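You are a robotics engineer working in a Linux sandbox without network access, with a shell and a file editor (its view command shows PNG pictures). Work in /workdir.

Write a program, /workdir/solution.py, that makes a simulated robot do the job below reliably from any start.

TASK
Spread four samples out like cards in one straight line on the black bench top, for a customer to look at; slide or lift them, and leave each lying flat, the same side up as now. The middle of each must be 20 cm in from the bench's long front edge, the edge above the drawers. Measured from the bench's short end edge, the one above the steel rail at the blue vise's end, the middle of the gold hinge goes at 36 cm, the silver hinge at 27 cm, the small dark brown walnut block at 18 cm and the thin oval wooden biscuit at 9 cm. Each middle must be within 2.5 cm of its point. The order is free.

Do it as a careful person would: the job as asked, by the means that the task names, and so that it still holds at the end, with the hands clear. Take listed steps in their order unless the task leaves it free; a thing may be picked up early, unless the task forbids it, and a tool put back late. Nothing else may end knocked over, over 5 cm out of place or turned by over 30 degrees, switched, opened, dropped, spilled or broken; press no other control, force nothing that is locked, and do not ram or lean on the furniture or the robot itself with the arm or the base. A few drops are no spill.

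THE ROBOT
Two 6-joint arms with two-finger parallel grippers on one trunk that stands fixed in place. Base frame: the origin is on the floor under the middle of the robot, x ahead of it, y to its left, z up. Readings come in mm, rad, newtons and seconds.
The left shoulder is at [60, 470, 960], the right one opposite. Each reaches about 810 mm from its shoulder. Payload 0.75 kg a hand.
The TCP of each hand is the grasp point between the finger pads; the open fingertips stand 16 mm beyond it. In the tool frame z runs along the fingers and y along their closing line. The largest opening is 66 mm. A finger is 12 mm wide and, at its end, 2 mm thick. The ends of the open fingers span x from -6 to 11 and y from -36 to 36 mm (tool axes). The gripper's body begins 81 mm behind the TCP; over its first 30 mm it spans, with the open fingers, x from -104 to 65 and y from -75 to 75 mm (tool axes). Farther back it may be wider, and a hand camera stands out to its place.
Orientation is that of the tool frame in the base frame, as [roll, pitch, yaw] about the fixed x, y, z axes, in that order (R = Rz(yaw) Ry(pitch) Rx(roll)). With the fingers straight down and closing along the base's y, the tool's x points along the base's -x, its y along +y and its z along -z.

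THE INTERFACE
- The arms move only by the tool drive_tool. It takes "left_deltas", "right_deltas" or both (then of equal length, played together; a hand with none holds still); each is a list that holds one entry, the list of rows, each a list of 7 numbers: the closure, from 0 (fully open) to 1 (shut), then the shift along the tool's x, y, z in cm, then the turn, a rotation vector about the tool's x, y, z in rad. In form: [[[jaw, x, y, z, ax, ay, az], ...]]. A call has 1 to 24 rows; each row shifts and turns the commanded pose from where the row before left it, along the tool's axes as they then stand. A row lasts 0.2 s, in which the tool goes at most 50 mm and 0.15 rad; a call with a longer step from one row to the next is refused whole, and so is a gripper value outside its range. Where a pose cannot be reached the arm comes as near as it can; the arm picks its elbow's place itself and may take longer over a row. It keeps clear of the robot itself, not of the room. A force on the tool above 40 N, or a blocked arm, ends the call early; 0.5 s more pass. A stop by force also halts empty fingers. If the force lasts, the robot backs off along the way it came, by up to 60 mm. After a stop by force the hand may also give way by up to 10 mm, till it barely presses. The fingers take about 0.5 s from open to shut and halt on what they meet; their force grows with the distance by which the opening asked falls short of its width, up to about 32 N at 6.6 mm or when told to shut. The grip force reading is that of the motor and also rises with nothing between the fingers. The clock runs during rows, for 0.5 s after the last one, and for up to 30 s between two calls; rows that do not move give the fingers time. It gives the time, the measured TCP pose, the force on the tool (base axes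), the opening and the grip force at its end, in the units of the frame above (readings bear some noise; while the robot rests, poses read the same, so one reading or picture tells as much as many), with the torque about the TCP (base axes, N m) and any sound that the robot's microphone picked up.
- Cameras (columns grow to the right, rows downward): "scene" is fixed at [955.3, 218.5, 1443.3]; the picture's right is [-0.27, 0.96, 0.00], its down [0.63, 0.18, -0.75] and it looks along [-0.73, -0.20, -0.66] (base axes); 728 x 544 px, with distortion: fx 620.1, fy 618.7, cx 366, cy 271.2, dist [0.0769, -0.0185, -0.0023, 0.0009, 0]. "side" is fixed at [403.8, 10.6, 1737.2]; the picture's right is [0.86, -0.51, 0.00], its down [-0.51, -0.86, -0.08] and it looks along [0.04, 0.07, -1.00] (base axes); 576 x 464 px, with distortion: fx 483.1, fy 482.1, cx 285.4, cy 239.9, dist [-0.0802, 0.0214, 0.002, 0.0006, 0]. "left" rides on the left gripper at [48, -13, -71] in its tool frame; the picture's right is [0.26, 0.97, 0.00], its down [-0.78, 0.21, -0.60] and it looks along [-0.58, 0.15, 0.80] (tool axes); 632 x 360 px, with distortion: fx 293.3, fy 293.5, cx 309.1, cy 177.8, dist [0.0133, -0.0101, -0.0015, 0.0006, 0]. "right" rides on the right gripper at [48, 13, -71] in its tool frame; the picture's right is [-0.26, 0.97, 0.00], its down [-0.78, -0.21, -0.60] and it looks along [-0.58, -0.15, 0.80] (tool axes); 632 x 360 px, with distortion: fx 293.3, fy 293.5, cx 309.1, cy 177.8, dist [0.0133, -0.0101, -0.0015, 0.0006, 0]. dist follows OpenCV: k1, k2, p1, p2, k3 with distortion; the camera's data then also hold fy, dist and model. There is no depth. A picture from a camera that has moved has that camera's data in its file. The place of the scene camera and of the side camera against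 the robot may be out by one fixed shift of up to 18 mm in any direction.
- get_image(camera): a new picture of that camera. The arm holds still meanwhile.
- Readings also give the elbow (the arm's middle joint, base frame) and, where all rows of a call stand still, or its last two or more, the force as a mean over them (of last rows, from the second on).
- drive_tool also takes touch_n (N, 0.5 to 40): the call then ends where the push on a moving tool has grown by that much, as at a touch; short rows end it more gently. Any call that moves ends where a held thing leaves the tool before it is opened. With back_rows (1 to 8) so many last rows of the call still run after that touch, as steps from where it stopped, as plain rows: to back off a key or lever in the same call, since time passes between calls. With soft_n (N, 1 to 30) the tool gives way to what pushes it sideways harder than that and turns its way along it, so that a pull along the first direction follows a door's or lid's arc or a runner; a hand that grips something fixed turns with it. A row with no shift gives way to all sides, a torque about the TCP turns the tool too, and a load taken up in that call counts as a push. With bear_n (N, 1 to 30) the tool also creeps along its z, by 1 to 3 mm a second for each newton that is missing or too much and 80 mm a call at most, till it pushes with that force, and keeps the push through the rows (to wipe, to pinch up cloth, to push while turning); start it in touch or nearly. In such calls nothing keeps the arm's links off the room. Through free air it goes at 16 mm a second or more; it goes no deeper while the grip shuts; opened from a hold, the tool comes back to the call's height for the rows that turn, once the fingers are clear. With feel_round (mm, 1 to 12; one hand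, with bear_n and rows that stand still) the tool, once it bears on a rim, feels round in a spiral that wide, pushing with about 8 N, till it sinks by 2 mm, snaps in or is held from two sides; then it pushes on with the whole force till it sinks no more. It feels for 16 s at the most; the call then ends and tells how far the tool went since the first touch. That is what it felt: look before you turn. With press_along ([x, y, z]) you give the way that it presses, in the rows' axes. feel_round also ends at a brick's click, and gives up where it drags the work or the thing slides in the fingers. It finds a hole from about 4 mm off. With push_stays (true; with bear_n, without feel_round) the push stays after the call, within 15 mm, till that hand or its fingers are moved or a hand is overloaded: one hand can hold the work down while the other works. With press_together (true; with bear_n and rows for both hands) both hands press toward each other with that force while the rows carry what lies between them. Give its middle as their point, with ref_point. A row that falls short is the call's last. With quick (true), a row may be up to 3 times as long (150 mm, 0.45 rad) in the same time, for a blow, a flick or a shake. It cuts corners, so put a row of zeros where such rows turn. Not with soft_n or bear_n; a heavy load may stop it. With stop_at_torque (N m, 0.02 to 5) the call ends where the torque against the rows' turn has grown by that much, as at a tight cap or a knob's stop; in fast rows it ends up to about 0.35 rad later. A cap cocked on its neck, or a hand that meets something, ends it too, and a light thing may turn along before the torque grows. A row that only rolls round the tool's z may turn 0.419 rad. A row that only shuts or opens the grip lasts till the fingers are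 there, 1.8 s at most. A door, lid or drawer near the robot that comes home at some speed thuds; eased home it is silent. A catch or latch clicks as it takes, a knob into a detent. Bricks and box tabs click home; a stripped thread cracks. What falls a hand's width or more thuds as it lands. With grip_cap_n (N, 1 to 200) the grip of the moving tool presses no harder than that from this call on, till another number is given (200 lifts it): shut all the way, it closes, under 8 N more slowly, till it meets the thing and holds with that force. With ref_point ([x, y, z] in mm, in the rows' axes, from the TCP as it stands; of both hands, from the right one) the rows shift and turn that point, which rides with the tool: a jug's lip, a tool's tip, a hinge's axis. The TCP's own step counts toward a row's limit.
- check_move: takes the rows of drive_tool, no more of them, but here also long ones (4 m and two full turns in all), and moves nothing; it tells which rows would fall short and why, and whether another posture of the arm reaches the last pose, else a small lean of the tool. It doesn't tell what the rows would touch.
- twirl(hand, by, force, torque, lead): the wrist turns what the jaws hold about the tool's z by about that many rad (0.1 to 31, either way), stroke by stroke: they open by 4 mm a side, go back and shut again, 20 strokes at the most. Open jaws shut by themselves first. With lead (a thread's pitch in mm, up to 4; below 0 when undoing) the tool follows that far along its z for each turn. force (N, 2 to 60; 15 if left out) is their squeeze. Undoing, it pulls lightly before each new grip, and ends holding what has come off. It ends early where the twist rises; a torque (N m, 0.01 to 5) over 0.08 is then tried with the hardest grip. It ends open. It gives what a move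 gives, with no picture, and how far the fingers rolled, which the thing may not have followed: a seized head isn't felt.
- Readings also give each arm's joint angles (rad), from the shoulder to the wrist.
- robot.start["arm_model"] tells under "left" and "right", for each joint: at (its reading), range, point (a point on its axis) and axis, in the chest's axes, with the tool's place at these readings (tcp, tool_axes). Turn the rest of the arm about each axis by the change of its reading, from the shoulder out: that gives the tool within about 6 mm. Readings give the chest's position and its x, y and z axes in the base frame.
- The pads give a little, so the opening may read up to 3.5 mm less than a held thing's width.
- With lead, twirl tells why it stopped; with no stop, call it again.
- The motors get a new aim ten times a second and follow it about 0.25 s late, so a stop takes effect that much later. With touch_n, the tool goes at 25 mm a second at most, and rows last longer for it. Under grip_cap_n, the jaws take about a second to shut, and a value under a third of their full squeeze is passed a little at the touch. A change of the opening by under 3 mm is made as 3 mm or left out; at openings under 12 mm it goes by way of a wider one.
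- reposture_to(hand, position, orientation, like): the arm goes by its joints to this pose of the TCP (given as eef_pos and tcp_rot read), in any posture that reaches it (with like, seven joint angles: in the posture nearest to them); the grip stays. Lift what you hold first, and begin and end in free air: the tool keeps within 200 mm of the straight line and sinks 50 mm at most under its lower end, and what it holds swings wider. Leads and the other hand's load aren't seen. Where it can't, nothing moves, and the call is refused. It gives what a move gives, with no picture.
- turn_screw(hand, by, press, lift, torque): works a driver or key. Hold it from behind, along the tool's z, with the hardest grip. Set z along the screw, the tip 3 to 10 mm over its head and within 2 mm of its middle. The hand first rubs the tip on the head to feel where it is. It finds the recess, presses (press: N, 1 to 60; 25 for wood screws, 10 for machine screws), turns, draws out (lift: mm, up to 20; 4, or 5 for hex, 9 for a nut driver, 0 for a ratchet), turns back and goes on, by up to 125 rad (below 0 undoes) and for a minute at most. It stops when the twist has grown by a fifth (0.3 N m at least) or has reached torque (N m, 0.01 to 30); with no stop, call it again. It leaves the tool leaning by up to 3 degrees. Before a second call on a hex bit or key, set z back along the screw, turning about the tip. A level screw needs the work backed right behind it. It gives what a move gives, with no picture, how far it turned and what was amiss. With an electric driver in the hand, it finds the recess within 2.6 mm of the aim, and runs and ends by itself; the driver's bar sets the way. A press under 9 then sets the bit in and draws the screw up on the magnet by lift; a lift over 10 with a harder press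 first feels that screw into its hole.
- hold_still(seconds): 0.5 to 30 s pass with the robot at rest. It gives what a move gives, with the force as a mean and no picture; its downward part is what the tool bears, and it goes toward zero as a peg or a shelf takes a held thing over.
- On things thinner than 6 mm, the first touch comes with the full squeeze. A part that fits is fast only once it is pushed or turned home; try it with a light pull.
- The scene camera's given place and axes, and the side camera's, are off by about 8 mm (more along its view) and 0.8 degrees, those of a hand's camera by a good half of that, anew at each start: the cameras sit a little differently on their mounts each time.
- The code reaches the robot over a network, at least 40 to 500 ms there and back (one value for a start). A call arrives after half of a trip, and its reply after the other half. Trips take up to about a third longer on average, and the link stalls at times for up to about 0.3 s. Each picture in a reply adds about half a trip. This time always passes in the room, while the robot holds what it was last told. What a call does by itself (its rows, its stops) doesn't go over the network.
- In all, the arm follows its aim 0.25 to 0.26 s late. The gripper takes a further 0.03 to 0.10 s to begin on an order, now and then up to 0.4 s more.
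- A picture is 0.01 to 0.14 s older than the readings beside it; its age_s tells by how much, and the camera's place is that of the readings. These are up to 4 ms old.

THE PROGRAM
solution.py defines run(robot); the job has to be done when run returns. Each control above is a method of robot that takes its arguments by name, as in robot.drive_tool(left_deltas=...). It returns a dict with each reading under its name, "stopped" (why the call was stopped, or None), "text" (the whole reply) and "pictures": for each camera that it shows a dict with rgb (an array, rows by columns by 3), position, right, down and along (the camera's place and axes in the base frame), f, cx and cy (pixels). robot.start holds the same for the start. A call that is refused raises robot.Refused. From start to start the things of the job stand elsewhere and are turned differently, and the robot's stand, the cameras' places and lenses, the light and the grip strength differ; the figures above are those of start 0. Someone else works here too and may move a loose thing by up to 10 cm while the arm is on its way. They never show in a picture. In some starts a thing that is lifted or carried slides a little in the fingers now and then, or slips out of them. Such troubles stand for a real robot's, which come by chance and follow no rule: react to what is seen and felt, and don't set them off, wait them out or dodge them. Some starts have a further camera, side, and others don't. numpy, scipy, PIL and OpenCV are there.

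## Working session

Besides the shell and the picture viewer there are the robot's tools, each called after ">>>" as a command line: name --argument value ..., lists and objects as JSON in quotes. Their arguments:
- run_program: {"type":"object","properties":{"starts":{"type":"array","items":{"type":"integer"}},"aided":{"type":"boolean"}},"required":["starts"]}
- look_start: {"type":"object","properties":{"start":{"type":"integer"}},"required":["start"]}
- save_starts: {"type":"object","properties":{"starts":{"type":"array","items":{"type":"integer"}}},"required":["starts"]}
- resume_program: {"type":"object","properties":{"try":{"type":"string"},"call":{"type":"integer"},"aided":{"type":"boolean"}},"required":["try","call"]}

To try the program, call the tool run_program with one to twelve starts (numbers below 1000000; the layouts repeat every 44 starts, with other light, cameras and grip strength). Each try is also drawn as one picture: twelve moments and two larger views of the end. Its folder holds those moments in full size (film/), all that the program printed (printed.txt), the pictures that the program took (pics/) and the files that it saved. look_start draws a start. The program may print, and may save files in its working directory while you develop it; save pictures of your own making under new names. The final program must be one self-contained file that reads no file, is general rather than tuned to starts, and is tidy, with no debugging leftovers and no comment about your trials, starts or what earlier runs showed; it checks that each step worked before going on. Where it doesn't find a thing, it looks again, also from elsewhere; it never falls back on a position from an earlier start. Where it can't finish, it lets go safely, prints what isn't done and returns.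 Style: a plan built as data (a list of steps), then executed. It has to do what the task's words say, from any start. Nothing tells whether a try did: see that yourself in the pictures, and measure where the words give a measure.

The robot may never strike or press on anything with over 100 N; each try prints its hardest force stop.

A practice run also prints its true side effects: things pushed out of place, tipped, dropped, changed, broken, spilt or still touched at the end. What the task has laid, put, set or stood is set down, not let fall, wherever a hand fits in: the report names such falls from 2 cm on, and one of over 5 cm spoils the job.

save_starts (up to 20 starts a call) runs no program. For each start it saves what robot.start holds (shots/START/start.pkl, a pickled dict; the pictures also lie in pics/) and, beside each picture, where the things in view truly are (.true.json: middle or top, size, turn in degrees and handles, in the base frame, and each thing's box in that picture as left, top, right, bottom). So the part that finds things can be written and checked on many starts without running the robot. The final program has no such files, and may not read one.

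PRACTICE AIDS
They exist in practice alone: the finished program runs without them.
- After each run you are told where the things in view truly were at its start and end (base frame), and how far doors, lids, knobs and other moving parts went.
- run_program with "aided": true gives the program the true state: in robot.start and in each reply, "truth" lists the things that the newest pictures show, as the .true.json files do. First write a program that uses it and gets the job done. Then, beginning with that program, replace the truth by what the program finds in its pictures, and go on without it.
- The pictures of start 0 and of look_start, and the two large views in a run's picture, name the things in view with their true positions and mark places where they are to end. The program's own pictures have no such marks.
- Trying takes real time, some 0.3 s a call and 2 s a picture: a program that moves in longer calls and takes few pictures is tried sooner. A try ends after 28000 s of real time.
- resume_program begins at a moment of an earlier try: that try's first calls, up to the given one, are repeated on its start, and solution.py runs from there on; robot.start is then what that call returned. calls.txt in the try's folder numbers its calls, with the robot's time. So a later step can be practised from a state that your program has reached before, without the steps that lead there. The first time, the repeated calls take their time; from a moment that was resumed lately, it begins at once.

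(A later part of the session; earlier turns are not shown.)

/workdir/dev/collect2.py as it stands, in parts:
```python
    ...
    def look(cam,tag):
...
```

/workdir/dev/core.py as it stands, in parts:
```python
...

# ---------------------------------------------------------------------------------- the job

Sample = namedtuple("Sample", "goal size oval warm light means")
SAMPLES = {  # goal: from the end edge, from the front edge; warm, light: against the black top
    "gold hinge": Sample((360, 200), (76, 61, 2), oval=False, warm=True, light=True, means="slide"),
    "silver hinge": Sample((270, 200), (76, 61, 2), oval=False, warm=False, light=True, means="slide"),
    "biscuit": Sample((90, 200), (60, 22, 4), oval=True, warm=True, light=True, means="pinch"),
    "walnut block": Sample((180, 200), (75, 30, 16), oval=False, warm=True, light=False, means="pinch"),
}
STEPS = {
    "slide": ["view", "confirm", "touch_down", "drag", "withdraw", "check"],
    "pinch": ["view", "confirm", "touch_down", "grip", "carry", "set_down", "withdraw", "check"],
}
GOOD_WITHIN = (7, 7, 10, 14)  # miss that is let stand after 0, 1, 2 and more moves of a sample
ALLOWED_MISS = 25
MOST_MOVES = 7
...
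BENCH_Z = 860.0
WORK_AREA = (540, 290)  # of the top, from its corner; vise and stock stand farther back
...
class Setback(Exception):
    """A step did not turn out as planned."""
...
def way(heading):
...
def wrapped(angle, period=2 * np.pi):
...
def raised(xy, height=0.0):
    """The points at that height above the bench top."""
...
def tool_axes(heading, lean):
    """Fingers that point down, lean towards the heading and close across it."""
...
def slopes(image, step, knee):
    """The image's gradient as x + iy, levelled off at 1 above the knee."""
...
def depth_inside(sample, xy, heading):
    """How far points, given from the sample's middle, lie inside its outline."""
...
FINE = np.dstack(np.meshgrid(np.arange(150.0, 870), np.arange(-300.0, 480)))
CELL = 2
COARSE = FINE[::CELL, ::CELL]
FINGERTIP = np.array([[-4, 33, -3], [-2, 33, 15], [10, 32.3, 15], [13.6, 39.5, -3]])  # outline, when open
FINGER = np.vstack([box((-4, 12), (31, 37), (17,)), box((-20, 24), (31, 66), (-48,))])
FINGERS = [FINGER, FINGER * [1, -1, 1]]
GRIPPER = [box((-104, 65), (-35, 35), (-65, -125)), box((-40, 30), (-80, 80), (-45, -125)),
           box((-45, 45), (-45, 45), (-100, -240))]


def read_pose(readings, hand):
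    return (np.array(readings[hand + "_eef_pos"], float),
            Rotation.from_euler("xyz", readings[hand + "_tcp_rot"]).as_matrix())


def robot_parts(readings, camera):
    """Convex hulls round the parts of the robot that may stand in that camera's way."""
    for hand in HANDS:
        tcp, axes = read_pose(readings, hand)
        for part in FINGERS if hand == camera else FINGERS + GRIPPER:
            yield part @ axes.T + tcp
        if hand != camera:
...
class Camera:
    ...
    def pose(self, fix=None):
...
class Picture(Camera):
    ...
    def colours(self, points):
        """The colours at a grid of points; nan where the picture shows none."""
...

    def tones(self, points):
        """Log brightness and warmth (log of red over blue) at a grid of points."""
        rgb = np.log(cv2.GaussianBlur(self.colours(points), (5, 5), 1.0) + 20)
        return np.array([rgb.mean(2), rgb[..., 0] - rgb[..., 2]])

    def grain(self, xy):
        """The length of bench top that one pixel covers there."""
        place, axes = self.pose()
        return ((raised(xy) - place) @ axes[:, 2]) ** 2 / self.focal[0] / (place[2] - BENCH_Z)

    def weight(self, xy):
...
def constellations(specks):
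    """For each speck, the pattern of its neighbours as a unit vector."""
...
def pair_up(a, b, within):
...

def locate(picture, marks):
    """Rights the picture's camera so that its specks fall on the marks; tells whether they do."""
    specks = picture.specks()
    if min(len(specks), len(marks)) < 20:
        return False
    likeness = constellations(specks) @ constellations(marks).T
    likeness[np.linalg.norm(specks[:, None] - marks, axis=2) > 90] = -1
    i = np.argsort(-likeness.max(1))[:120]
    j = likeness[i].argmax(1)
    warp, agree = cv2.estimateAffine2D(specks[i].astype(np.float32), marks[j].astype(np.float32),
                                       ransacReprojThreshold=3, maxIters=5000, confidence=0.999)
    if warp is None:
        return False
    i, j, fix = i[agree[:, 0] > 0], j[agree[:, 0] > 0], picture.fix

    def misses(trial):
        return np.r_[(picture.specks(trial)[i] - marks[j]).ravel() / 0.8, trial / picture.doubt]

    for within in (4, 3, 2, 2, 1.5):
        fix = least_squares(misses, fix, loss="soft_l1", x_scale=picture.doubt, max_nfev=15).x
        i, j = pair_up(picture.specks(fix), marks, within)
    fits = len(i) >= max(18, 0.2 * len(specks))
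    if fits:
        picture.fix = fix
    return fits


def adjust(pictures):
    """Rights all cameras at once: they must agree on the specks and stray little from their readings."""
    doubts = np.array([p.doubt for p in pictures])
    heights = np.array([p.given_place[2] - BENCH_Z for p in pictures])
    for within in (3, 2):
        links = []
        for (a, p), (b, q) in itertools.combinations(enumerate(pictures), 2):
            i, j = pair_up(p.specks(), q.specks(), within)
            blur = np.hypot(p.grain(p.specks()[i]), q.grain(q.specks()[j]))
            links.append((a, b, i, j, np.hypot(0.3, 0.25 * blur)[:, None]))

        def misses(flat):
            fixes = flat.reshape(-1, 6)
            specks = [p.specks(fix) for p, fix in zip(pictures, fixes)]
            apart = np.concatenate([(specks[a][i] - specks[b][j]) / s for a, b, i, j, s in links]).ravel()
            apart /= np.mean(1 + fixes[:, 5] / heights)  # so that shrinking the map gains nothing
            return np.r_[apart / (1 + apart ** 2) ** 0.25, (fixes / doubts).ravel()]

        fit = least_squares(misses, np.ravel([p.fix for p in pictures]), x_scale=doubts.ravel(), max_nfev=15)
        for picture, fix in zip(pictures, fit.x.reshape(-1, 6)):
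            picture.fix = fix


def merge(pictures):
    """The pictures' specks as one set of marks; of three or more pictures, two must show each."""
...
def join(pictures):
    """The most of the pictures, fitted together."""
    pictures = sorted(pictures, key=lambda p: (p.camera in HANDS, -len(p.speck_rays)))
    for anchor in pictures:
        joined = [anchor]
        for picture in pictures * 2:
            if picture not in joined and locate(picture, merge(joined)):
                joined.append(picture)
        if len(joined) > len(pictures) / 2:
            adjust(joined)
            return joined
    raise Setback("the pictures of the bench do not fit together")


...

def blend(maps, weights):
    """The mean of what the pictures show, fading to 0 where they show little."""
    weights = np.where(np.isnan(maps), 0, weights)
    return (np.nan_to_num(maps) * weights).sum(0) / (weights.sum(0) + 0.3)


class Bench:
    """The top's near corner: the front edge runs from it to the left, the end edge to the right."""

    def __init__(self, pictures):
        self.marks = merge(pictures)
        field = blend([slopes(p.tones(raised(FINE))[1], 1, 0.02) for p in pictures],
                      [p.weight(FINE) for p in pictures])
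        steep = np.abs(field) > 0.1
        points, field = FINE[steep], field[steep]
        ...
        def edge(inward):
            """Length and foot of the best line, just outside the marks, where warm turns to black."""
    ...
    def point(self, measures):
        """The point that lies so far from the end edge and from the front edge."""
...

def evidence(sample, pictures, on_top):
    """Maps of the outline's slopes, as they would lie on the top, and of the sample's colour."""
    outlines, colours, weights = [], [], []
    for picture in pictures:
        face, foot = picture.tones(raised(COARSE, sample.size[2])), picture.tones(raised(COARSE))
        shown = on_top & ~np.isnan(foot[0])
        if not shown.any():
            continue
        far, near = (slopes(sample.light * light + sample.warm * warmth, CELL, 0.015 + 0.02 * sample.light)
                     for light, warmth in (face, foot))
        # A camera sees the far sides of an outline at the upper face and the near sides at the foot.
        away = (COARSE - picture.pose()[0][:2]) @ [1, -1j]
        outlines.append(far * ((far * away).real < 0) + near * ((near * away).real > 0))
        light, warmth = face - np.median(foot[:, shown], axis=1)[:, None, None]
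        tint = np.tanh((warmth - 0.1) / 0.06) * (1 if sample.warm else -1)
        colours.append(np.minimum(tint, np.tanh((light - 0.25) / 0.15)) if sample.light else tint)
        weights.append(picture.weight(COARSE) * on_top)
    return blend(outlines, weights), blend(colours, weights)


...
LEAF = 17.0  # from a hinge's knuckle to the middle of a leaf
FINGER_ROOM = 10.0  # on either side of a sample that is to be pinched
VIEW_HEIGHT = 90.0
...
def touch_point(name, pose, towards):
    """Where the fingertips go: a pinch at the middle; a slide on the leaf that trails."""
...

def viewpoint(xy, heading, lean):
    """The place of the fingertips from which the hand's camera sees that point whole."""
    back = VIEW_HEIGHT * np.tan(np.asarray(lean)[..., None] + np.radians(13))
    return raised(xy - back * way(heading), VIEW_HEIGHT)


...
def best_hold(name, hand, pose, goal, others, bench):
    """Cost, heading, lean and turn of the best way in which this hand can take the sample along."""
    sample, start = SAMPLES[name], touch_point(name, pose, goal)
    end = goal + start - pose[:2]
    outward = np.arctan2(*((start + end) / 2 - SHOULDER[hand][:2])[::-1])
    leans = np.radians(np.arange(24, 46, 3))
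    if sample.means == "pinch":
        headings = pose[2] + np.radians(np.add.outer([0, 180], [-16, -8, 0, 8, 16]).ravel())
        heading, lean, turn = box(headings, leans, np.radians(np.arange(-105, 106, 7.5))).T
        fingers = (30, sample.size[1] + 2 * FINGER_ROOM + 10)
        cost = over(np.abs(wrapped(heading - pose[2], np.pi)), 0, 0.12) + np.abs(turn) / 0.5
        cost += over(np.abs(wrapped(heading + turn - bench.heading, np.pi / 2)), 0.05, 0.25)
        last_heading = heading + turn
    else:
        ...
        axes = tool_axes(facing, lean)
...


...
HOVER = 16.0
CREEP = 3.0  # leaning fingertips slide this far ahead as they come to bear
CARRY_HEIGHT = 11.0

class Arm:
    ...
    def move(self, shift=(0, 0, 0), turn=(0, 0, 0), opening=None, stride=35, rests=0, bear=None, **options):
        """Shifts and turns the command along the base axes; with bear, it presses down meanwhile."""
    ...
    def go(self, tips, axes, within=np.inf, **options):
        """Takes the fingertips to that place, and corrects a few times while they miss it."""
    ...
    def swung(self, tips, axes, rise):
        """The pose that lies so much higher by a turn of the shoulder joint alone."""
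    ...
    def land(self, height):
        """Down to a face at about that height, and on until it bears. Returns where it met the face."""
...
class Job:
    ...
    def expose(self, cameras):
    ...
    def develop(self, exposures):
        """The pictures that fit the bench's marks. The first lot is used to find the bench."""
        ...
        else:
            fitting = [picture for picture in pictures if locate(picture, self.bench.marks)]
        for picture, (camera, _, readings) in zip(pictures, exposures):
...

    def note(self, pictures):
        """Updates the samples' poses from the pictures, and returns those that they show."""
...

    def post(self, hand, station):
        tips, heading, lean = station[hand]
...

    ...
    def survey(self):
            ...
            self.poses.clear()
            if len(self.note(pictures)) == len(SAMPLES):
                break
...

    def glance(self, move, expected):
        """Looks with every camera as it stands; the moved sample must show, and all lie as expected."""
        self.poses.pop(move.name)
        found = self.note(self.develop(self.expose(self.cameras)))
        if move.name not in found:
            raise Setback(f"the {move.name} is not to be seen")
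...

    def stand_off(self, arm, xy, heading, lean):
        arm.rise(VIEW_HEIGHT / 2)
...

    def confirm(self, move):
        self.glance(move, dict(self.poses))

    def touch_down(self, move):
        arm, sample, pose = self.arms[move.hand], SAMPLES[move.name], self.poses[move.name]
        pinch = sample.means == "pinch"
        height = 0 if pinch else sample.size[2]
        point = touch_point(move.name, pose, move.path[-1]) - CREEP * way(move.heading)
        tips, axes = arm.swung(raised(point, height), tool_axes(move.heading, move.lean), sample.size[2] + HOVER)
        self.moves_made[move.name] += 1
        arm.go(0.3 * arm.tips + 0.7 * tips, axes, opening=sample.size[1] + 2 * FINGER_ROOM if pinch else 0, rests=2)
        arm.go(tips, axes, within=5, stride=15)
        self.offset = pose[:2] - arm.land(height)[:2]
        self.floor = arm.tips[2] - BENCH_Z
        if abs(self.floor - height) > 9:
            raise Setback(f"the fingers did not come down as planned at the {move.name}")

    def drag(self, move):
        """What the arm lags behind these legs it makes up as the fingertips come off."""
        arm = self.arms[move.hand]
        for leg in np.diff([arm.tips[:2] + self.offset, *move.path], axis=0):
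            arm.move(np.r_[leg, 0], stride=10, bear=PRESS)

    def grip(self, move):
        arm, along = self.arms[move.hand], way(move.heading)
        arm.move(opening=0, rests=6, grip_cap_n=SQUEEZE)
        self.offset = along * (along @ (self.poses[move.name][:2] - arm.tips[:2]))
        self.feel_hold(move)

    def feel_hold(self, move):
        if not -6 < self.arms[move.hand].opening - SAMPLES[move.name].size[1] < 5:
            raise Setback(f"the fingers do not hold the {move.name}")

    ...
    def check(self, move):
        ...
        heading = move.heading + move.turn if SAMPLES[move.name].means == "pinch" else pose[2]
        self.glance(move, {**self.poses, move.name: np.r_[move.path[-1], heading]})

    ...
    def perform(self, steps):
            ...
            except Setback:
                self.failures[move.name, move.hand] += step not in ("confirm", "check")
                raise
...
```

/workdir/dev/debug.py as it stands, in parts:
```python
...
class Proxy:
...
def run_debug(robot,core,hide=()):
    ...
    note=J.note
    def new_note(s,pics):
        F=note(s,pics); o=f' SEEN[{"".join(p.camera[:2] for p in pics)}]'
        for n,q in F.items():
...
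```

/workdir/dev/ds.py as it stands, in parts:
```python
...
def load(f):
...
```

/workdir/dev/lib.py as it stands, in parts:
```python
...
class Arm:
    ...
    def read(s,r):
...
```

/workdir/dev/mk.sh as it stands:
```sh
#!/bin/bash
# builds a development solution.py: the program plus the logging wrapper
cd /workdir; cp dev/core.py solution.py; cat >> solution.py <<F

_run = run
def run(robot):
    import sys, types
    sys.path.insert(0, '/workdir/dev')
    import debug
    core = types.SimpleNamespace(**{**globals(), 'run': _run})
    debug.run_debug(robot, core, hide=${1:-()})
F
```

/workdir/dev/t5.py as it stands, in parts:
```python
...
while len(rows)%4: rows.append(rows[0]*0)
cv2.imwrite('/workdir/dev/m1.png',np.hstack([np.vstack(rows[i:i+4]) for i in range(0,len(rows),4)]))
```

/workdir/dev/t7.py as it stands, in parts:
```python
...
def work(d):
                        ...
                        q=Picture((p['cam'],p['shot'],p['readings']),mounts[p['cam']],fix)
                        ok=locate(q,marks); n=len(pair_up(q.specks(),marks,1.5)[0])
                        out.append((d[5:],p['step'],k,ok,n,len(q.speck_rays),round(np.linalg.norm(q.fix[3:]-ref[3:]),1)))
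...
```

```bash
cd /workdir && python - <<'E'
p='dev/core.py'; s=open(p).read()
old=s[s.index('def locate(picture, marks):'):s.index('def adjust(pictures):')]
new='''def fit_specks(picture, marks, fix):
    """A better fix than that one, from the specks whose constellations are found among the marks."""
    specks = picture.specks(fix)
    likeness = constellations(specks) @ constellations(marks).T
    likeness[np.linalg.norm(specks[:, None] - marks, axis=2) > 90] = -1
    i = np.argsort(-likeness.max(1))[:120]
    j = likeness[i].argmax(1)
    warp, agree = cv2.estimateAffine2D(specks[i].astype(np.float32), marks[j].astype(np.float32),
                                       ransacReprojThreshold=3, maxIters=5000, confidence=0.999)
    if warp is None:
        return fix
    i, j = i[agree[:, 0] > 0], j[agree[:, 0] > 0]

    def misses(trial):
        return np.r_[(picture.specks(trial)[i] - marks[j]).ravel() / 0.8, trial / picture.doubt]

    for within in (4, 3, 2, 2, 1.5):
        fix = least_squares(misses, fix, loss="soft_l1", x_scale=picture.doubt, max_nfev=15).x
        i, j = pair_up(picture.specks(fix), marks, within)
    return fix


def locate(picture, marks, share):
    """Rights the picture's camera so that this share of its specks falls on marks; tells whether it did."""
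    if min(len(picture.speck_rays), len(marks)) < 20:
        return False
    for tilt in (0, 0.04, -0.04):
        fix = fit_specks(picture, marks, picture.fix + np.r_[tilt * picture.given_axes[:, 0], 0, 0, 0])
        if len(pair_up(picture.specks(fix), marks, 1.5)[0]) >= max(18, share * len(picture.speck_rays)):
            picture.fix = fix
            return True
    return False


'''
s=s.replace(old,new)
s=s.replace("locate(picture, merge(joined)):","locate(picture, merge(joined), share=0.2):")
s=s.replace("locate(picture, self.bench.marks)]","locate(picture, self.bench.marks, share=0.33)]")
open(p,'w').write(s)
E
sed -i 's/locate(q,marks)/locate(q,marks,0.33)/' dev/t6.py dev/t7.py
export OMP_NUM_THREADS=1 OPENBLAS_NUM_THREADS=1; time python dev/t7.py runs/009_* runs/010_*
cat > dev/t8.py <<'E'
import sys; sys.path.insert(0,'/workdir/dev')
import ds,glob,pickle,numpy as np,cv2
from core import *
def maps(name,pictures,bench):
    sample=SAMPLES[name]
    measures = bench.measures(COARSE)
    on_top = ((measures > 1) & (measures < np.add(WORK_AREA, 40))).all(-1)
    within = ((measures > 0) & (measures < WORK_AREA)).all(-1)
    patch = np.dstack(np.meshgrid(*[np.arange(-52, 53, CELL)] * 2))
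    headings = np.radians(np.arange(0, 180, 5))
    outline, colour = evidence(sample, pictures, on_top)
    inflow = -(np.gradient(outline.real, axis=1) + np.gradient(outline.imag, axis=0)).astype(np.float32)
    core = (np.linalg.norm(patch, axis=-1) < 0.45 * sample.size[1]).astype(np.float32)
    coloured = cv2.filter2D(colour.astype(np.float32), -1, core / core.sum())
    scores = []
    for heading in headings:
        shape = np.clip(0.5 + depth_inside(sample, patch, heading) / CELL, 0, 1)
        scores.append(cv2.filter2D(inflow, -1, shape / np.hypot(*np.gradient(shape)).sum()))
    return np.max(scores,0)*within,coloured
def work(f):
    out=[]
    for g in ds.load(f):
        for name in SAMPLES:
            o,c=maps(name,g['pictures'],g['bench']); s=o*np.clip(0.4+c,0,1); t=g['T'][name]
            d=np.linalg.norm(COARSE-t[:2],axis=2); i=np.unravel_index((s*(d<8)).argmax(),s.shape); j=np.unravel_index((s*(d>20)).argmax(),s.shape)
            w=sum(float(p.weight(t[:2]))*(not np.isnan(p.colours(raised(t[None,None,:2]))).any()) for p in g['pictures'])
            on=min(g['T'],key=lambda n:np.linalg.norm(g['T'][n][:2]-COARSE[j])); on=on if np.linalg.norm(g['T'][on][:2]-COARSE[j])<45 else str(np.round(g['bench'].measures(COARSE[j])))
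            out.append((g['run'],g['n'],g['step'],name,w,s[i],o[i],c[i],s[j],o[j],c[j],on))
    return out
if __name__=='__main__':
    from multiprocessing import Pool
    R=sum(Pool(2).map(work,sorted(glob.glob('/workdir/dev/ds/*.pkl')),1),[])
    for name in SAMPLES:
        A=[r for r in R if r[3]==name]; print(name,len(A),'true',np.round(np.percentile([r[5] for r in A],[0,5,25,50,90]),2),'false',np.round(np.percentile([r[8] for r in A],[50,90,100]),2))
        for r in sorted(A,key=lambda r:r[5])[:7]: print('   low ',*r[:3],'w %.1f s %.2f o %.2f c %.2f'%r[4:8])
        for r in sorted(A,key=lambda r:-r[8])[:5]: print('   fals',*r[:3],'s %.2f o %.2f c %.2f'%r[8:11],r[11],'(true %.2f)'%r[5])
E
time python dev/t8.py
```

```text
372 failed 0 low 0 off 3
010_start34 confirm 0 True 52 78 15.4
010_start34 confirm 1 True 47 72 15.4
010_start34 confirm 2 True 43 70 15.4
gold hinge 147 true [0.28 0.41 0.65 0.76 0.84] false [0.3  0.38 0.45]
   low  010_start35 2 check w 1.2 s 0.28 o 0.59 c 0.08
   low  010_start14 20 survey w 3.5 s 0.35 o 0.66 c 0.13
   low  010_start14 11 survey w 3.5 s 0.35 o 0.68 c 0.11
   low  010_start14 18 confirm w 1.8 s 0.36 o 0.73 c 0.10
   low  010_start14 2 confirm w 2.5 s 0.38 o 0.76 c 0.10
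   low  010_start14 10 check w 2.6 s 0.39 o 0.77 c 0.10
   low  010_start14 19 check w 1.8 s 0.40 o 0.74 c 0.14
   fals 009_start0 4 check s 0.45 o 0.45 c 0.62 gold hinge (true 0.85)
   fals 009_start0 8 check s 0.43 o 0.43 c 0.63 gold hinge (true 0.83)
   fals 009_start0 9 confirm s 0.43 o 0.43 c 0.62 gold hinge (true 0.84)
   fals 009_start0 10 check s 0.43 o 0.43 c 0.61 gold hinge (true 0.83)
   fals 009_start0 11 survey s 0.40 o 0.43 c 0.53 gold hinge (true 0.83)
silver hinge 147 true [0.41 0.59 0.75 0.79 0.85] false [0.37 0.41 0.45]
   low  010_start9 2 check w 0.4 s 0.41 o 0.52 c 0.40
   low  010_start35 4 confirm w 0.5 s 0.50 o 0.60 c 0.44
   low  010_start35 6 confirm w 0.5 s 0.53 o 0.63 c 0.44
   low  010_start35 8 confirm w 0.5 s 0.53 o 0.62 c 0.45
   low  010_start14 10 check w 1.1 s 0.54 o 0.66 c 0.42
   low  010_start35 7 check w 0.5 s 0.55 o 0.65 c 0.44
   low  010_start35 2 check w 0.5 s 0.58 o 0.66 c 0.49
   fals 010_start34 8 set_down s 0.45 o 0.45 c 0.73 silver hinge (true 0.81)
   fals 010_start34 10 check s 0.44 o 0.44 c 0.69 silver hinge (true 0.81)
   fals 009_start1 8 check s 0.44 o 0.44 c 0.59 silver hinge (true 0.82)
   fals 009_start0 6 check s 0.43 o 0.43 c 0.67 silver hinge (true 0.82)
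   fals 010_start6 9 survey s 0.43 o 0.45 c 0.54 silver hinge (true 0.76)
biscuit 147 true [0.13 0.51 0.76 0.85 0.9 ] false [0.46 0.54 0.59]
   low  010_start19 3 confirm w 0.7 s 0.13 o 0.46 c -0.11
   low  010_start19 1 confirm w 0.7 s 0.20 o 0.47 c 0.02
   low  009_start2 8 check w 0.6 s 0.40 o 0.42 c 0.55
   low  010_start19 7 confirm w 1.4 s 0.46 o 0.61 c 0.37
   low  010_start19 4 check w 1.2 s 0.48 o 0.58 c 0.42
   low  010_start19 6 check w 1.2 s 0.48 o 0.58 c 0.42
   low  010_start19 2 check w 1.2 s 0.50 o 0.58 c 0.46
   fals 010_start34 4 check s 0.59 o 0.59 c 0.64 gold hinge (true 0.74)
   fals 010_start34 8 set_down s 0.58 o 0.58 c 0.79 gold hinge (true 0.80)
   fals 010_start34 10 check s 0.58 o 0.58 c 0.74 gold hinge (true 0.89)
   fals 009_start0 4 check s 0.57 o 0.57 c 0.62 gold hinge (true 0.72)
   fals 009_start0 9 confirm s 0.57 o 0.57 c 0.70 gold hinge (true 0.88)
walnut block 147 true [0.37 0.45 0.65 0.71 0.77] false [0.44 0.5  0.61]
   low  010_start19 1 confirm w 0.7 s 0.37 o 0.37 c 0.59
   low  010_start19 3 confirm w 0.7 s 0.37 o 0.37 c 0.60
   low  010_start19 5 confirm w 1.2 s 0.39 o 0.39 c 0.71
   low  010_start19 2 check w 1.2 s 0.40 o 0.40 c 0.73
   low  010_start19 4 check w 1.2 s 0.40 o 0.40 c 0.73
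   low  010_start19 6 check w 1.2 s 0.40 o 0.40 c 0.73
   low  010_start19 7 confirm w 2.1 s 0.41 o 0.41 c 0.84
   fals 010_start35 1 confirm s 0.61 o 0.61 c 0.79 gold hinge (true 0.68)
   fals 010_start35 23 check s 0.58 o 0.58 c 0.78 gold hinge (true 0.63)
   fals 010_start35 22 confirm s 0.58 o 0.58 c 0.78 gold hinge (true 0.60)
   fals 010_start35 21 check s 0.58 o 0.58 c 0.78 gold hinge (true 0.46)
   fals 010_start6 1 confirm s 0.57 o 0.57 c 0.81 gold hinge (true 0.73)
real	0m16.949s
user	0m29.057s
sys	0m2.527s

real	2m14.975s
user	4m6.745s
sys	0m0.942s
```

```bash
cd /workdir && cat > dev/t9.py <<'E'
import sys; sys.path.insert(0,'/workdir/dev')
import ds,glob,pickle,numpy as np,cv2
from core import *
def work(f):
    out=[]
    for g in ds.load(f):
        m=g['bench'].measures(COARSE); on_top=((m>1)&(m<np.add(WORK_AREA,40))).all(-1)
        for p in g['pictures']:
            foot=p.tones(raised(COARSE)); shown=on_top&~np.isnan(foot[0])
            if not shown.any(): continue
            med=np.median(foot[:,shown],axis=1)
            for name,s in SAMPLES.items():
                t=g['T'][name]; face=p.tones(raised(COARSE,s.size[2])) if s.size[2]>5 else foot
                d=depth_inside(s,COARSE-t[:2],t[2]); ins=d>5; ring=(d<-8)&(d>-16)&on_top
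                if np.isnan(face[0][ins]).mean()>0.1: continue
                out.append((g['run'],name,p.camera,float(p.weight(t[:2])),*(np.nanmedian(face[:,ins],axis=1)-med),*(np.nanmedian(face[:,ins],axis=1)-np.nanmedian(foot[:,ring],axis=1))))
    return out
from multiprocessing import Pool
R=sum(Pool(2).map(work,sorted(glob.glob('/workdir/dev/ds/*.pkl')),1),[])
im=np.full((600,1500,3),255,np.uint8); col={'gold hinge':(0,190,230),'silver hinge':(128,128,128),'biscuit':(0,160,0),'walnut block':(0,0,180)}
for k in (0,1):
    X=lambda l:int(k*750+250+l*250); Y=lambda w:int(480-w*350)
    for v in np.arange(-0.5,1.6,0.5): cv2.line(im,(X(v),0),(X(v),600),(220,220,220)); cv2.putText(im,str(v),(X(v),595),0,0.4,0)
    for v in np.arange(-0.2,1.3,0.1): cv2.line(im,(k*750,Y(v)),(k*750+730,Y(v)),(220,220,220)); cv2.putText(im,'%.1f'%v,(k*750,Y(v)),0,0.4,0)
    for r in R:
        if np.isfinite(r[4+2*k]): cv2.circle(im,(X(r[4+2*k]),Y(r[5+2*k])),1+int(2*r[3]),col[r[1]],1)
cv2.imwrite('/workdir/dev/m1.png',im)
for r in [r for r in R if r[0]=='010_start14' and r[1]=='gold hinge'][:12]: print(r[2],np.round(r[3:],2))
E
export OMP_NUM_THREADS=1 OPENBLAS_NUM_THREADS=1; python dev/t9.py
```

```text
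right [0.41 0.32 0.14 0.27 0.16]
left [0.75 0.62 0.56 0.65 0.57]
right [0.43 0.14 0.01 0.22 0.01]
left [0.62 0.8  0.52 0.64 0.51]
right [0.33 0.22 0.02 0.15 0.07]
scene [0.66 0.56 0.07 0.39 0.05]
side [0.74 0.75 0.18 0.62 0.15]
left [0.84 0.5  0.54 0.58 0.59]
right [0.32 0.17 0.01 0.11 0.05]
scene [0.66 0.57 0.08 0.4  0.05]
side [0.74 0.75 0.18 0.62 0.15]
left [0.85 0.34 0.57 0.68 0.57]
```

View /workdir/dev/m1.png

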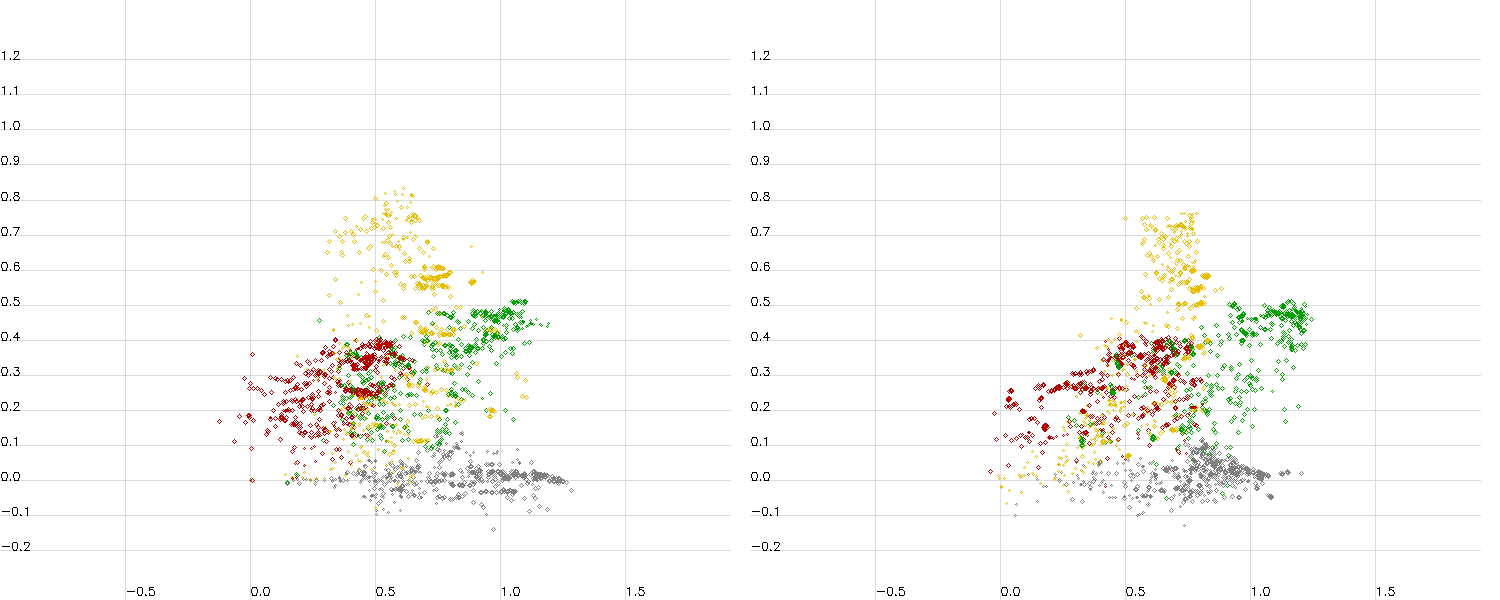

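```bash
cd /workdir && cat > dev/det.py <<'E'
from core import *
import os
PAR=dict(wl=0.3,ring=0.5,knee=0.015,kneel=0.02,sat=0.9,w0=0.03,w1=0.12,edge=0.6,floor=0.3)
PAR.update(eval(os.environ.get('PAR','{}')))
GRID = np.dstack(np.meshgrid(np.arange(-20.0, 330, CELL), np.arange(-20.0, 580, CELL)))  # (v,u)
ON_TOP = (GRID > 1).all(-1)
WITHIN = ((GRID > 0) & (GRID < WORK_AREA[::-1])).all(-1)
PATCH = np.dstack(np.meshgrid(*[np.arange(-60, 61, CELL)] * 2))
HEADINGS = np.radians(np.arange(0, 180, 5))
def blend2(maps, weights, floor):
    weights = np.where(np.isnan(maps), 0, weights)
    return (np.nan_to_num(maps) * weights).sum(0) / (weights.sum(0) + floor)
def evidence2(sample, pictures, bench):
    xy = bench.point(GRID[..., ::-1])
    outlines, warmths, weights, trust = [], [], [], []
    for picture in pictures:
        face, foot = picture.tones(raised(xy, sample.size[2])), picture.tones(raised(xy))
        shown = ON_TOP & ~np.isnan(foot[0])
        if not shown.any():
            continue
        L = 1 if sample.light else PAR['wl']
        far, near = (slopes(L * light + sample.warm * warmth, CELL, PAR['knee'] + PAR['kneel'] * L) for light, warmth in (face, foot))
        away = (GRID - bench.measures(picture.pose()[0][:2])[::-1]) @ [1, -1j]
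        outlines.append(far * ((far * away).real < 0) + near * ((near * away).real > 0))
        warmths.append(face[1] - np.median(foot[1][shown]))
        weights.append(picture.weight(xy) * ON_TOP)
        red = np.nan_to_num(picture.colours(raised(xy, sample.size[2]))[..., 0])
        trust.append(weights[-1] * (1 - PAR['sat'] * np.clip((red - 225) / 20, 0, 1)))
    return blend2(outlines, weights, PAR['floor']), blend2(warmths, trust, 0.02)
def mean_over(field, kernel):
    return cv2.filter2D(field.astype(np.float32), -1, (kernel / kernel.sum()).astype(np.float32), borderType=cv2.BORDER_CONSTANT)
def parts(sample, pictures, bench):
    outline, warmth = evidence2(sample, pictures, bench)
    inflow = -(np.gradient(outline.real, axis=1) + np.gradient(outline.imag, axis=0)).astype(np.float32)
    core = mean_over(warmth, np.linalg.norm(PATCH, axis=-1) < 0.45 * sample.size[1])
    col = np.clip((core - PAR['w0']) / PAR['w1'], 0, 1) if sample.warm else np.clip((0.22 - core) / 0.12, 0, 1)
    warm = np.clip((warmth - 0.05) / 0.15, 0, 1)
    S, O, R = [], [], []
    for heading in HEADINGS:
        depth = depth_inside(sample, PATCH, heading)
        shape = np.clip(0.5 + depth / CELL, 0, 1); rim = np.hypot(*np.gradient(shape))
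        o = cv2.filter2D(inflow, -1, shape / rim.sum(), borderType=cv2.BORDER_CONSTANT) / np.maximum(mean_over((GRID > 4).all(-1), rim), PAR['edge'])
        r = mean_over(warm, (depth < -5) & (depth > -12))
        S.append(o * col - PAR['ring'] * r); O.append(o); R.append(r)
    S = np.array(S) * WITHIN; k = S.argmax(0)[None]
    return [np.take_along_axis(np.array(A), k, 0)[0] for A in (S, O, R)] + [core]
E
cat > dev/t8.py <<'E'
import sys; sys.path.insert(0,'/workdir/dev')
import ds,glob,pickle,numpy as np,cv2
from det import *
def work(f):
    out=[]
    for g in list(range(0)) or ds.load(f):
        if g['n']%2 and g['run'][-2:] not in('19','35'): continue
        xy=g['bench'].point(GRID[...,::-1])
        for name in SAMPLES:
            s,o,r,c=parts(SAMPLES[name],g['pictures'],g['bench']); t=g['T'][name]
            d=np.linalg.norm(xy-t[:2],axis=2); i=np.unravel_index((s*(d<8)).argmax(),s.shape); j=np.unravel_index((s*(d>(45 if 'hinge' in name else 30))).argmax(),s.shape)
            w=sum(float(p.weight(t[:2]))*(not np.isnan(p.colours(raised(t[None,None,:2]))).any()) for p in g['pictures'])
            on=min(g['T'],key=lambda n:np.linalg.norm(g['T'][n][:2]-xy[j])); on=on if np.linalg.norm(g['T'][on][:2]-xy[j])<45 else str(GRID[j][::-1])
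            out.append((g['run'],g['n'],g['step'],name,w,s[i],o[i],r[i],c[i],s[j],o[j],r[j],c[j],on))
    return out
if __name__=='__main__':
    from multiprocessing import Pool
    N=int(sys.argv[1])
    R=sum(Pool(2).map(work,sorted(glob.glob('/workdir/dev/ds/*.pkl')),1),[])
    for name in SAMPLES:
        A=[r for r in R if r[3]==name]; print(name,len(A),'true',np.round(np.percentile([r[5] for r in A],[0,5,25,50,90]),2),'false',np.round(np.percentile([r[9] for r in A],[50,90,100]),2),'core',np.round(np.percentile([r[8] for r in A],[0,5,50,95,100]),2))
        for r in sorted(A,key=lambda r:r[5])[:N]: print('   low ',*r[:3],'w %.1f s %.2f o %.2f r %.2f c %.2f'%r[4:9])
        for r in sorted(A,key=lambda r:-r[9])[:N]: print('   fals',*r[:3],'s %.2f o %.2f r %.2f c %.2f'%r[9:13],r[13],'(true %.2f)'%r[5])
E
export OMP_NUM_THREADS=1 OPENBLAS_NUM_THREADS=1; time python dev/t8.py 4
```

```text
gold hinge 88 true [0.57 0.6  0.67 0.73 0.8 ] false [0.28 0.37 0.49] core [0.22 0.41 0.55 0.61 0.63]
   low  010_start35 2 check w 1.2 s 0.57 o 0.59 r 0.05 c 0.56
   low  010_start19 8 survey w 3.2 s 0.58 o 0.74 r 0.33 c 0.63
   low  010_start14 20 survey w 3.5 s 0.58 o 0.66 r 0.15 c 0.48
   low  010_start35 24 survey w 3.2 s 0.59 o 0.71 r 0.24 c 0.61
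   fals 009_start1 4 check s 0.49 o 0.52 r 0.01 c 0.15 walnut block (true 0.78)
   fals 009_start4 4 check s 0.44 o 0.45 r 0.02 c 0.16 walnut block (true 0.80)
   fals 009_start4 2 check s 0.41 o 0.43 r 0.03 c 0.15 walnut block (true 0.80)
   fals 010_start35 0 survey s 0.40 o 0.40 r 0.00 c 0.18 walnut block (true 0.80)
silver hinge 88 true [0.51 0.61 0.7  0.76 0.84] false [0.3  0.38 0.41] core [-0.04 -0.03  0.01  0.04  0.06]
   low  010_start9 2 check w 0.4 s 0.51 o 0.51 r 0.00 c -0.01
   low  010_start35 19 check w 1.2 s 0.57 o 0.64 r 0.14 c 0.03
   low  010_start35 21 check w 1.7 s 0.60 o 0.68 r 0.16 c 0.04
   low  010_start35 4 confirm w 0.5 s 0.60 o 0.60 r -0.00 c 0.01
   fals 010_start29 0 survey s 0.41 o 0.41 r 0.00 c 0.08 biscuit (true 0.88)
   fals 010_start9 0 survey s 0.41 o 0.41 r 0.01 c 0.07 biscuit (true 0.85)
   fals 009_start4 0 survey s 0.41 o 0.41 r 0.00 c 0.07 biscuit (true 0.85)
   fals 009_start1 2 check s 0.40 o 0.44 r 0.01 c 0.11 walnut block (true 0.66)
biscuit 88 true [0.21 0.67 0.78 0.84 0.93] false [0.27 0.33 0.37] core [0.07 0.24 0.39 0.45 0.47]
   low  010_start19 3 confirm w 0.7 s 0.21 o 0.62 r 0.00 c 0.07
   low  010_start19 1 confirm w 0.7 s 0.25 o 0.62 r -0.00 c 0.08
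   low  009_start1 6 check w 0.4 s 0.53 o 0.62 r 0.19 c 0.46
   low  009_start2 8 check w 0.6 s 0.60 o 0.64 r 0.09 c 0.31
   fals 010_start14 18 confirm s 0.37 o 0.47 r 0.18 c 0.15 biscuit (true 0.91)
   fals 010_start34 0 survey s 0.37 o 0.48 r 0.23 c 0.20 biscuit (true 0.97)
   fals 009_start2 0 survey s 0.36 o 0.44 r 0.16 c 0.18 biscuit (true 1.20)
   fals 009_start0 0 survey s 0.36 o 0.48 r 0.24 c 0.19 biscuit (true 0.97)
walnut block 88 true [0.53 0.58 0.63 0.69 0.79] false [0.33 0.43 0.53] core [0.17 0.2  0.26 0.3  0.37]
   low  009_start0 4 check w 1.9 s 0.53 o 0.59 r 0.13 c 0.27
   low  010_start35 21 check w 1.4 s 0.54 o 0.58 r 0.08 c 0.20
   low  009_start1 4 check w 1.2 s 0.55 o 0.60 r 0.09 c 0.20
   low  010_start35 24 survey w 3.2 s 0.57 o 0.66 r 0.18 c 0.26
   fals 010_start6 6 check s 0.53 o 0.54 r 0.02 c 0.33 biscuit (true 0.58)
   fals 010_start6 4 check s 0.52 o 0.55 r 0.05 c 0.27 biscuit (true 0.78)
   fals 010_start6 2 check s 0.52 o 0.54 r 0.06 c 0.27 biscuit (true 0.71)
   fals 010_start6 0 survey s 0.50 o 0.51 r 0.02 c 0.25 biscuit (true 0.74)
real	1m8.566s
user	2m10.417s
sys	0m1.229s
```

```bash
cd /workdir && python - <<'E'
p='dev/core.py'; s=open(p).read()
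def rep(a,b,n=1):
    global s
    assert s.count(a)>=1,a
    s=s.replace(a,b)
def between(a,b,new):
    global s
    i=s.index(a); j=s.index(b,i); s=s[:i]+new+s[j:]
between('Sample = namedtuple(','STEPS = {','''# goal: from the end edge and from the front edge. contrast: how much lighter and how much warmer than
# the black top it stands out. warmth: the tint at which it is ruled out, and that at which it fits.
Sample = namedtuple("Sample", "goal size oval contrast warmth means")
SAMPLES = {
    "gold hinge": Sample((360, 200), (76, 61, 2), False, (1, 1), (0.08, 0.2), "slide"),
    "silver hinge": Sample((270, 200), (76, 61, 2), False, (1, 0), (0.2, 0.09), "slide"),
    "walnut block": Sample((180, 200), (75, 30, 16), False, (0.3, 1), (0.03, 0.14), "pinch"),
    "biscuit": Sample((90, 200), (60, 22, 4), True, (1, 1), (0, 0.08), "pinch"),
}
''')
between('STEPS = {','GOOD_WITHIN','''STEPS = {
    "slide": ["view", "confirm", "hover", "reconfirm", "touch_down", "drag", "withdraw", "check"],
    "pinch": ["view", "confirm", "hover", "reconfirm", "touch_down", "grip", "carry", "set_down",
              "withdraw", "check"],
}
''')
rep('''CELL = 2
COARSE = FINE[::CELL, ::CELL]
''','')
between('    def tones(self, points):','    def grain(','''    def tones(self, points):
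        """Log brightness, warmth (log of red over blue) and overexposure at a grid of points."""
        rgb = cv2.GaussianBlur(self.colours(points), (5, 5), 1.0)
        log = np.log(rgb + 20)
        return np.array([log.mean(2), log[..., 0] - log[..., 2], np.clip((rgb[..., 0] - 225) / 20, 0, 1)])

''')
between('def blend(maps, weights):','class Bench:','''CELL = 2
GRID = np.dstack(np.meshgrid(np.arange(-20.0, 580, CELL), np.arange(-20.0, 330, CELL)))  # bench measures
PATCH = np.dstack(np.meshgrid(*[np.arange(-60.0, 61, CELL)] * 2))
HEADINGS = np.radians(np.arange(0, 180, 5))
LIKELY, CERTAIN = 0.4, 0.52  # scores of a sample's match


def blend(maps, weights, fade=0.3):
    """The mean of what the pictures show, fading to 0 where they show little."""
    weights = np.where(np.isnan(maps), 0, weights)
    return (np.nan_to_num(maps) * weights).sum(0) / (weights.sum(0) + fade)


def sweep(field, kernel, total=None):
    """The field's sum under the kernel at every place, over the kernel's own sum or another total."""
    kernel = kernel / (kernel.sum() if total is None else total)
    return cv2.filter2D(field.astype(np.float32), -1, kernel, borderType=cv2.BORDER_CONSTANT)


''')
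between('def evidence(sample, pictures, on_top):','# ------------------------------------------------------------------------------'[:40],'''def evidence(sample, pictures, bench):
    """Maps of the outline's slopes, as they would lie on the top, and of the warmth."""
    xy, on_top = bench.point(GRID), (GRID > 1).all(-1)
    outlines, warmths, weights, trusts = [], [], [], []
    for picture in pictures:
        face, foot = picture.tones(raised(xy, sample.size[2])), picture.tones(raised(xy))
        bare = foot[1][on_top & ~np.isnan(foot[1])]
        far, near = (slopes(np.tensordot(sample.contrast, tones[:2], 1), CELL, 0.015 + 0.02 * sample.contrast[0])
                     for tones in (face, foot))
        # A camera sees the far sides of an outline at the upper face and the near sides at the foot.
        away = (GRID - bench.measures(picture.pose()[0][:2])) @ [1, -1j]
        outlines.append(far * ((far * away).real < 0) + near * ((near * away).real > 0))
        warmths.append(face[1] - (np.median(bare) if bare.size else 0))
        weights.append(picture.weight(xy) * on_top)
        trusts.append(weights[-1] * (1 - 0.9 * np.nan_to_num(face[2])))
    return blend(outlines, weights), blend(warmths, trusts, fade=0.02)


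def match(sample, pictures, bench):
    """For each heading and place: how well the outline and the tint fit, with black top all round."""
    outline, warmth = evidence(sample, pictures, bench)
    inflow = -(np.gradient(outline.real, axis=1) + np.gradient(outline.imag, axis=0))
    ruled_out, fits = sample.warmth
    tint = sweep(warmth, np.linalg.norm(PATCH, axis=-1) < 0.45 * sample.size[1])
    tint = np.clip((tint - ruled_out) / (fits - ruled_out), 0, 1)
    scores = []
    for heading in HEADINGS:
        depth = depth_inside(sample, PATCH, heading)
        shape = np.clip(0.5 + depth / CELL, 0, 1)
        rim = np.hypot(*np.gradient(shape))
        rim_on_top = np.maximum(sweep((GRID > 3).all(-1), rim), 0.7)
        surround = sweep(np.clip((warmth - 0.05) / 0.15, 0, 1), (depth < -5) & (depth > -12))
        scores.append(tint * sweep(inflow, shape, rim.sum()) / rim_on_top - 0.5 * surround)
    return np.array(scores) * ((GRID > 0) & (GRID < WORK_AREA)).all(-1)


def find_samples(pictures, bench, expected):
    """The poses of the samples that show, the clearest first. One that has moved must be certain."""
    scores = {name: match(sample, pictures, bench) for name, sample in SAMPLES.items()}
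    found = {}
    while scores:
        name = max(scores, key=lambda n: scores[n].max())
        best = scores.pop(name)
        k, y, x = np.unravel_index(best.argmax(), best.shape)
        xy = bench.point(GRID[y, x])
        moved = name in expected and np.linalg.norm(xy - expected[name][:2]) > 12
        if best[k, y, x] > (CERTAIN if moved else LIKELY):
            found[name] = np.r_[xy, bench.heading - HEADINGS[k]]
            depth = depth_inside(SAMPLES[name], GRID - GRID[y, x], HEADINGS[k])
            for other in scores:
                scores[other] *= depth < 6 - SAMPLES[other].size[1] / 2
    return found


''')
rep('leans = np.radians(np.arange(24, 46, 3))','leans = np.radians(np.arange(23, 42, 3))  # beyond these the fingertips lose their hold')
rep('FINGER_ROOM = 10.0','FINGER_ROOM = 12.0')
rep('CARRY_HEIGHT = 11.0','CARRY_HEIGHT = 9.0')
between('    def note(self, pictures):','    def post(','''    def note(self, pictures, expected):
        """Updates the samples' poses from the pictures, and returns those that they show."""
        found = find_samples(pictures, self.bench, expected) if pictures else {}
        self.poses.update(found)
        return found

''')
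rep('if len(self.note(pictures)) == len(SAMPLES):','if len(self.note(pictures, {})) == len(SAMPLES):')
rep('self.note(self.develop(self.expose(self.cameras)))\n                names','self.look(self.poses)\n                names')
between('    def glance(self, move, expected):','    def stand_off(','''    def look(self, expected):
        """Looks with every camera as it stands."""
        return self.note(self.develop(self.expose(self.cameras)), expected)

    def verify(self, move, expected, within=8):
        """What shows must lie as expected. Returns whether the sample of this move shows."""
        found = self.look(expected)
        for name, pose in found.items():
            if name not in expected:
                raise Setback(f"the {name} has turned up")
            off = np.linalg.norm(pose[:2] - expected[name][:2])
            if off > within or name == move.name and abs(wrapped(pose[2] - expected[name][2], np.pi)) > 0.3:
                raise Setback(f"the {name} does not lie as expected ({off:.0f} mm off)")
        return move.name in found

    def expect(self, move, pose):
        """The sample of this move must show at that pose."""
        del self.poses[move.name]
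        if not self.verify(move, {**self.poses, move.name: pose}):
            raise Setback(f"the {move.name} is not to be seen")

''')
between('    def confirm(self, move):','    def drag(','''    def confirm(self, move):
        self.expect(move, self.poses[move.name])

    def hovering(self, move):
        """The pose of the fingertips just above where they are to come down."""
        sample = SAMPLES[move.name]
        point = touch_point(move.name, self.poses[move.name], move.path[-1]) - CREEP * way(move.heading)
        return self.arms[move.hand].swung(raised(point, touch_height(sample)), tool_axes(move.heading, move.lean),
                                          sample.size[2] + HOVER)

    def hover(self, move):
        arm, sample = self.arms[move.hand], SAMPLES[move.name]
        tips, axes = self.hovering(move)
        opening = sample.size[1] + 2 * FINGER_ROOM if sample.means == "pinch" else 0
        arm.go(0.3 * arm.tips + 0.7 * tips, axes, opening=opening, rests=2)
        arm.go(tips, axes, within=5, stride=15)

    def reconfirm(self, move):
        """The hand may hide the sample now, but nothing may show elsewhere than before."""
        before = dict(self.poses)
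        self.verify(move, before, within=14)
        self.poses = before

    def touch_down(self, move):
        arm, height = self.arms[move.hand], touch_height(SAMPLES[move.name])
        self.moves_made[move.name] += 1
        self.offset = self.poses[move.name][:2] - arm.land(height)[:2]
        self.floor = arm.tips[2] - BENCH_Z
        if abs(self.floor - height) > 9:
            raise Setback(f"the fingers did not come down as planned at the {move.name}")

''')
rep("        self.glance(move, {**self.poses, move.name: np.r_[move.path[-1], heading]})","        self.expect(move, np.r_[move.path[-1], heading])")
rep('def viewpoint(xy, heading, lean):','''def touch_height(sample):
    return 0 if sample.means == "pinch" else sample.size[2]


def viewpoint(xy, heading, lean):''')
rep('step not in ("confirm", "check")','step not in ("confirm", "reconfirm", "check")')
open(p,'w').write(s)
p='dev/debug.py'; s=open(p).read()
rep('def new_note(s,pics):\n        F=note(s,pics)','def new_note(s,pics,expected):\n        F=note(s,pics,expected)')
open(p,'w').write(s)
E
cat > dev/t8.py <<'E'
import sys; sys.path.insert(0,'/workdir/dev')
import ds,glob,pickle,numpy as np,cv2,core
from core import *
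DROP=eval(sys.argv[2]) if len(sys.argv)>2 else ()
def work(f):
    out=[]
    for g in ds.load(f):
        P=[p for p in g['pictures'] if p.camera not in DROP]
        if not P: continue
        S={n:match(s,P,g['bench']) for n,s in SAMPLES.items()}; M={n:S[n].max(0) for n in S}
        it=iter(S.values()); core.match=lambda *a: next(it); F=core.find_samples(P,g['bench'],{})
        xy=g['bench'].point(GRID); free=np.ones(xy.shape[:2],bool)
        for n,t in g['T'].items(): free&=depth_inside(SAMPLES[n],xy-t[:2],t[2])<-10
        for name in SAMPLES:
            t=g['T'][name]; s=M[name]; d=np.linalg.norm(xy-t[:2],axis=2); j=np.unravel_index((s*free).argmax(),s.shape)
            w=sum(float(p.weight(t[:2]))*(not np.isnan(p.colours(raised(t[None,None,:2]))).any()) for p in P)
            e=np.linalg.norm(F[name][:2]-t[:2]) if name in F else np.nan; a=np.degrees(abs(wrapped(F[name][2]-t[2],np.pi))) if name in F else np.nan
            out.append((g['run'],g['n'],g['step'],name,w,s[d<8].max(),e,a,s[j],GRID[j]))
    return out
if __name__=='__main__':
    from multiprocessing import Pool
    R=sum(Pool(2).map(work,sorted(glob.glob('/workdir/dev/ds/%s.pkl'%sys.argv[1])),1),[]); N=3
    for name in SAMPLES:
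        A=[r for r in R if r[3]==name]; print(name,len(A),'missed',sum(np.isnan(r[6]) for r in A),'true',np.round(np.percentile([r[5] for r in A],[0,5,25,50,90]),2),'false',np.round(np.percentile([r[8] for r in A],[50,90,100]),2),'err',np.round(np.nanpercentile([r[6] for r in A],[50,90,100]),1),'ang',np.round(np.nanpercentile([r[7] for r in A],[50,90,100]),1))
        for r in sorted(A,key=lambda r:r[5])[:N]: print('   low ',*r[:3],'w %.1f s %.2f e %.1f a %.0f'%r[4:8])
        for r in sorted([r for r in A if r[6]>7 or r[7]>10],key=lambda r:-r[6])[:N]: print('   err ',*r[:3],'w %.1f s %.2f e %.1f a %.0f'%r[4:8])
        for r in sorted(A,key=lambda r:-r[8])[:1]: print('   fals',*r[:3],'s %.2f'%r[8],r[9],'(true %.2f)'%r[5])
E
export OMP_NUM_THREADS=1 OPENBLAS_NUM_THREADS=1; time python dev/t8.py '*'
```

```text
gold hinge 147 missed 0 true [0.57 0.61 0.67 0.72 0.8 ] false [0.09 0.14 0.28] err [2.6 4.6 5.4] ang [1. 2. 3.]
   low  010_start35 2 check w 1.2 s 0.57 e 4.9 a 1
   low  010_start19 8 survey w 3.2 s 0.58 e 1.2 a 1
   low  010_start14 20 survey w 3.5 s 0.58 e 3.7 a 2
   fals 010_start29 4 check s 0.28 [312. 206.] (true 0.81)
silver hinge 147 missed 0 true [0.51 0.63 0.73 0.77 0.82] false [0.26 0.31 0.35] err [1.9 3.6 5.9] ang [0.8 1.2 2.8]
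   low  010_start9 2 check w 0.4 s 0.51 e 1.9 a 0
   low  010_start35 19 check w 1.2 s 0.57 e 4.5 a 0
   low  010_start35 21 check w 1.7 s 0.60 e 4.5 a 0
   fals 010_start29 0 survey s 0.35 [  6. 178.] (true 0.88)
walnut block 147 missed 0 true [0.52 0.57 0.63 0.69 0.78] false [0.1  0.16 0.27] err [2.  4.4 5.4] ang [0.3 2.  3. ]
   low  009_start1 1 confirm w 1.2 s 0.52 e 1.1 a 0
   low  009_start0 4 check w 1.9 s 0.53 e 1.5 a 0
   low  009_start1 5 confirm w 2.1 s 0.54 e 2.1 a 0
   fals 009_start4 5 confirm s 0.27 [36. 40.] (true 0.81)
biscuit 147 missed 0 true [0.5  0.71 0.78 0.84 0.91] false [0.09 0.14 0.2 ] err [2.7 4.3 5.2] ang [0. 1. 5.]
   low  009_start1 6 check w 0.4 s 0.50 e 4.3 a 5
   low  009_start2 8 check w 0.6 s 0.52 e 3.1 a 5
   low  010_start19 3 confirm w 0.7 s 0.52 e 3.3 a 1
   fals 010_start14 0 survey s 0.20 [538. 286.] (true 0.91)
real	1m48.015s
user	3m16.472s
sys	0m0.600s
```

```bash
cd /workdir && bash dev/mk.sh
```

```text
(no output)
```

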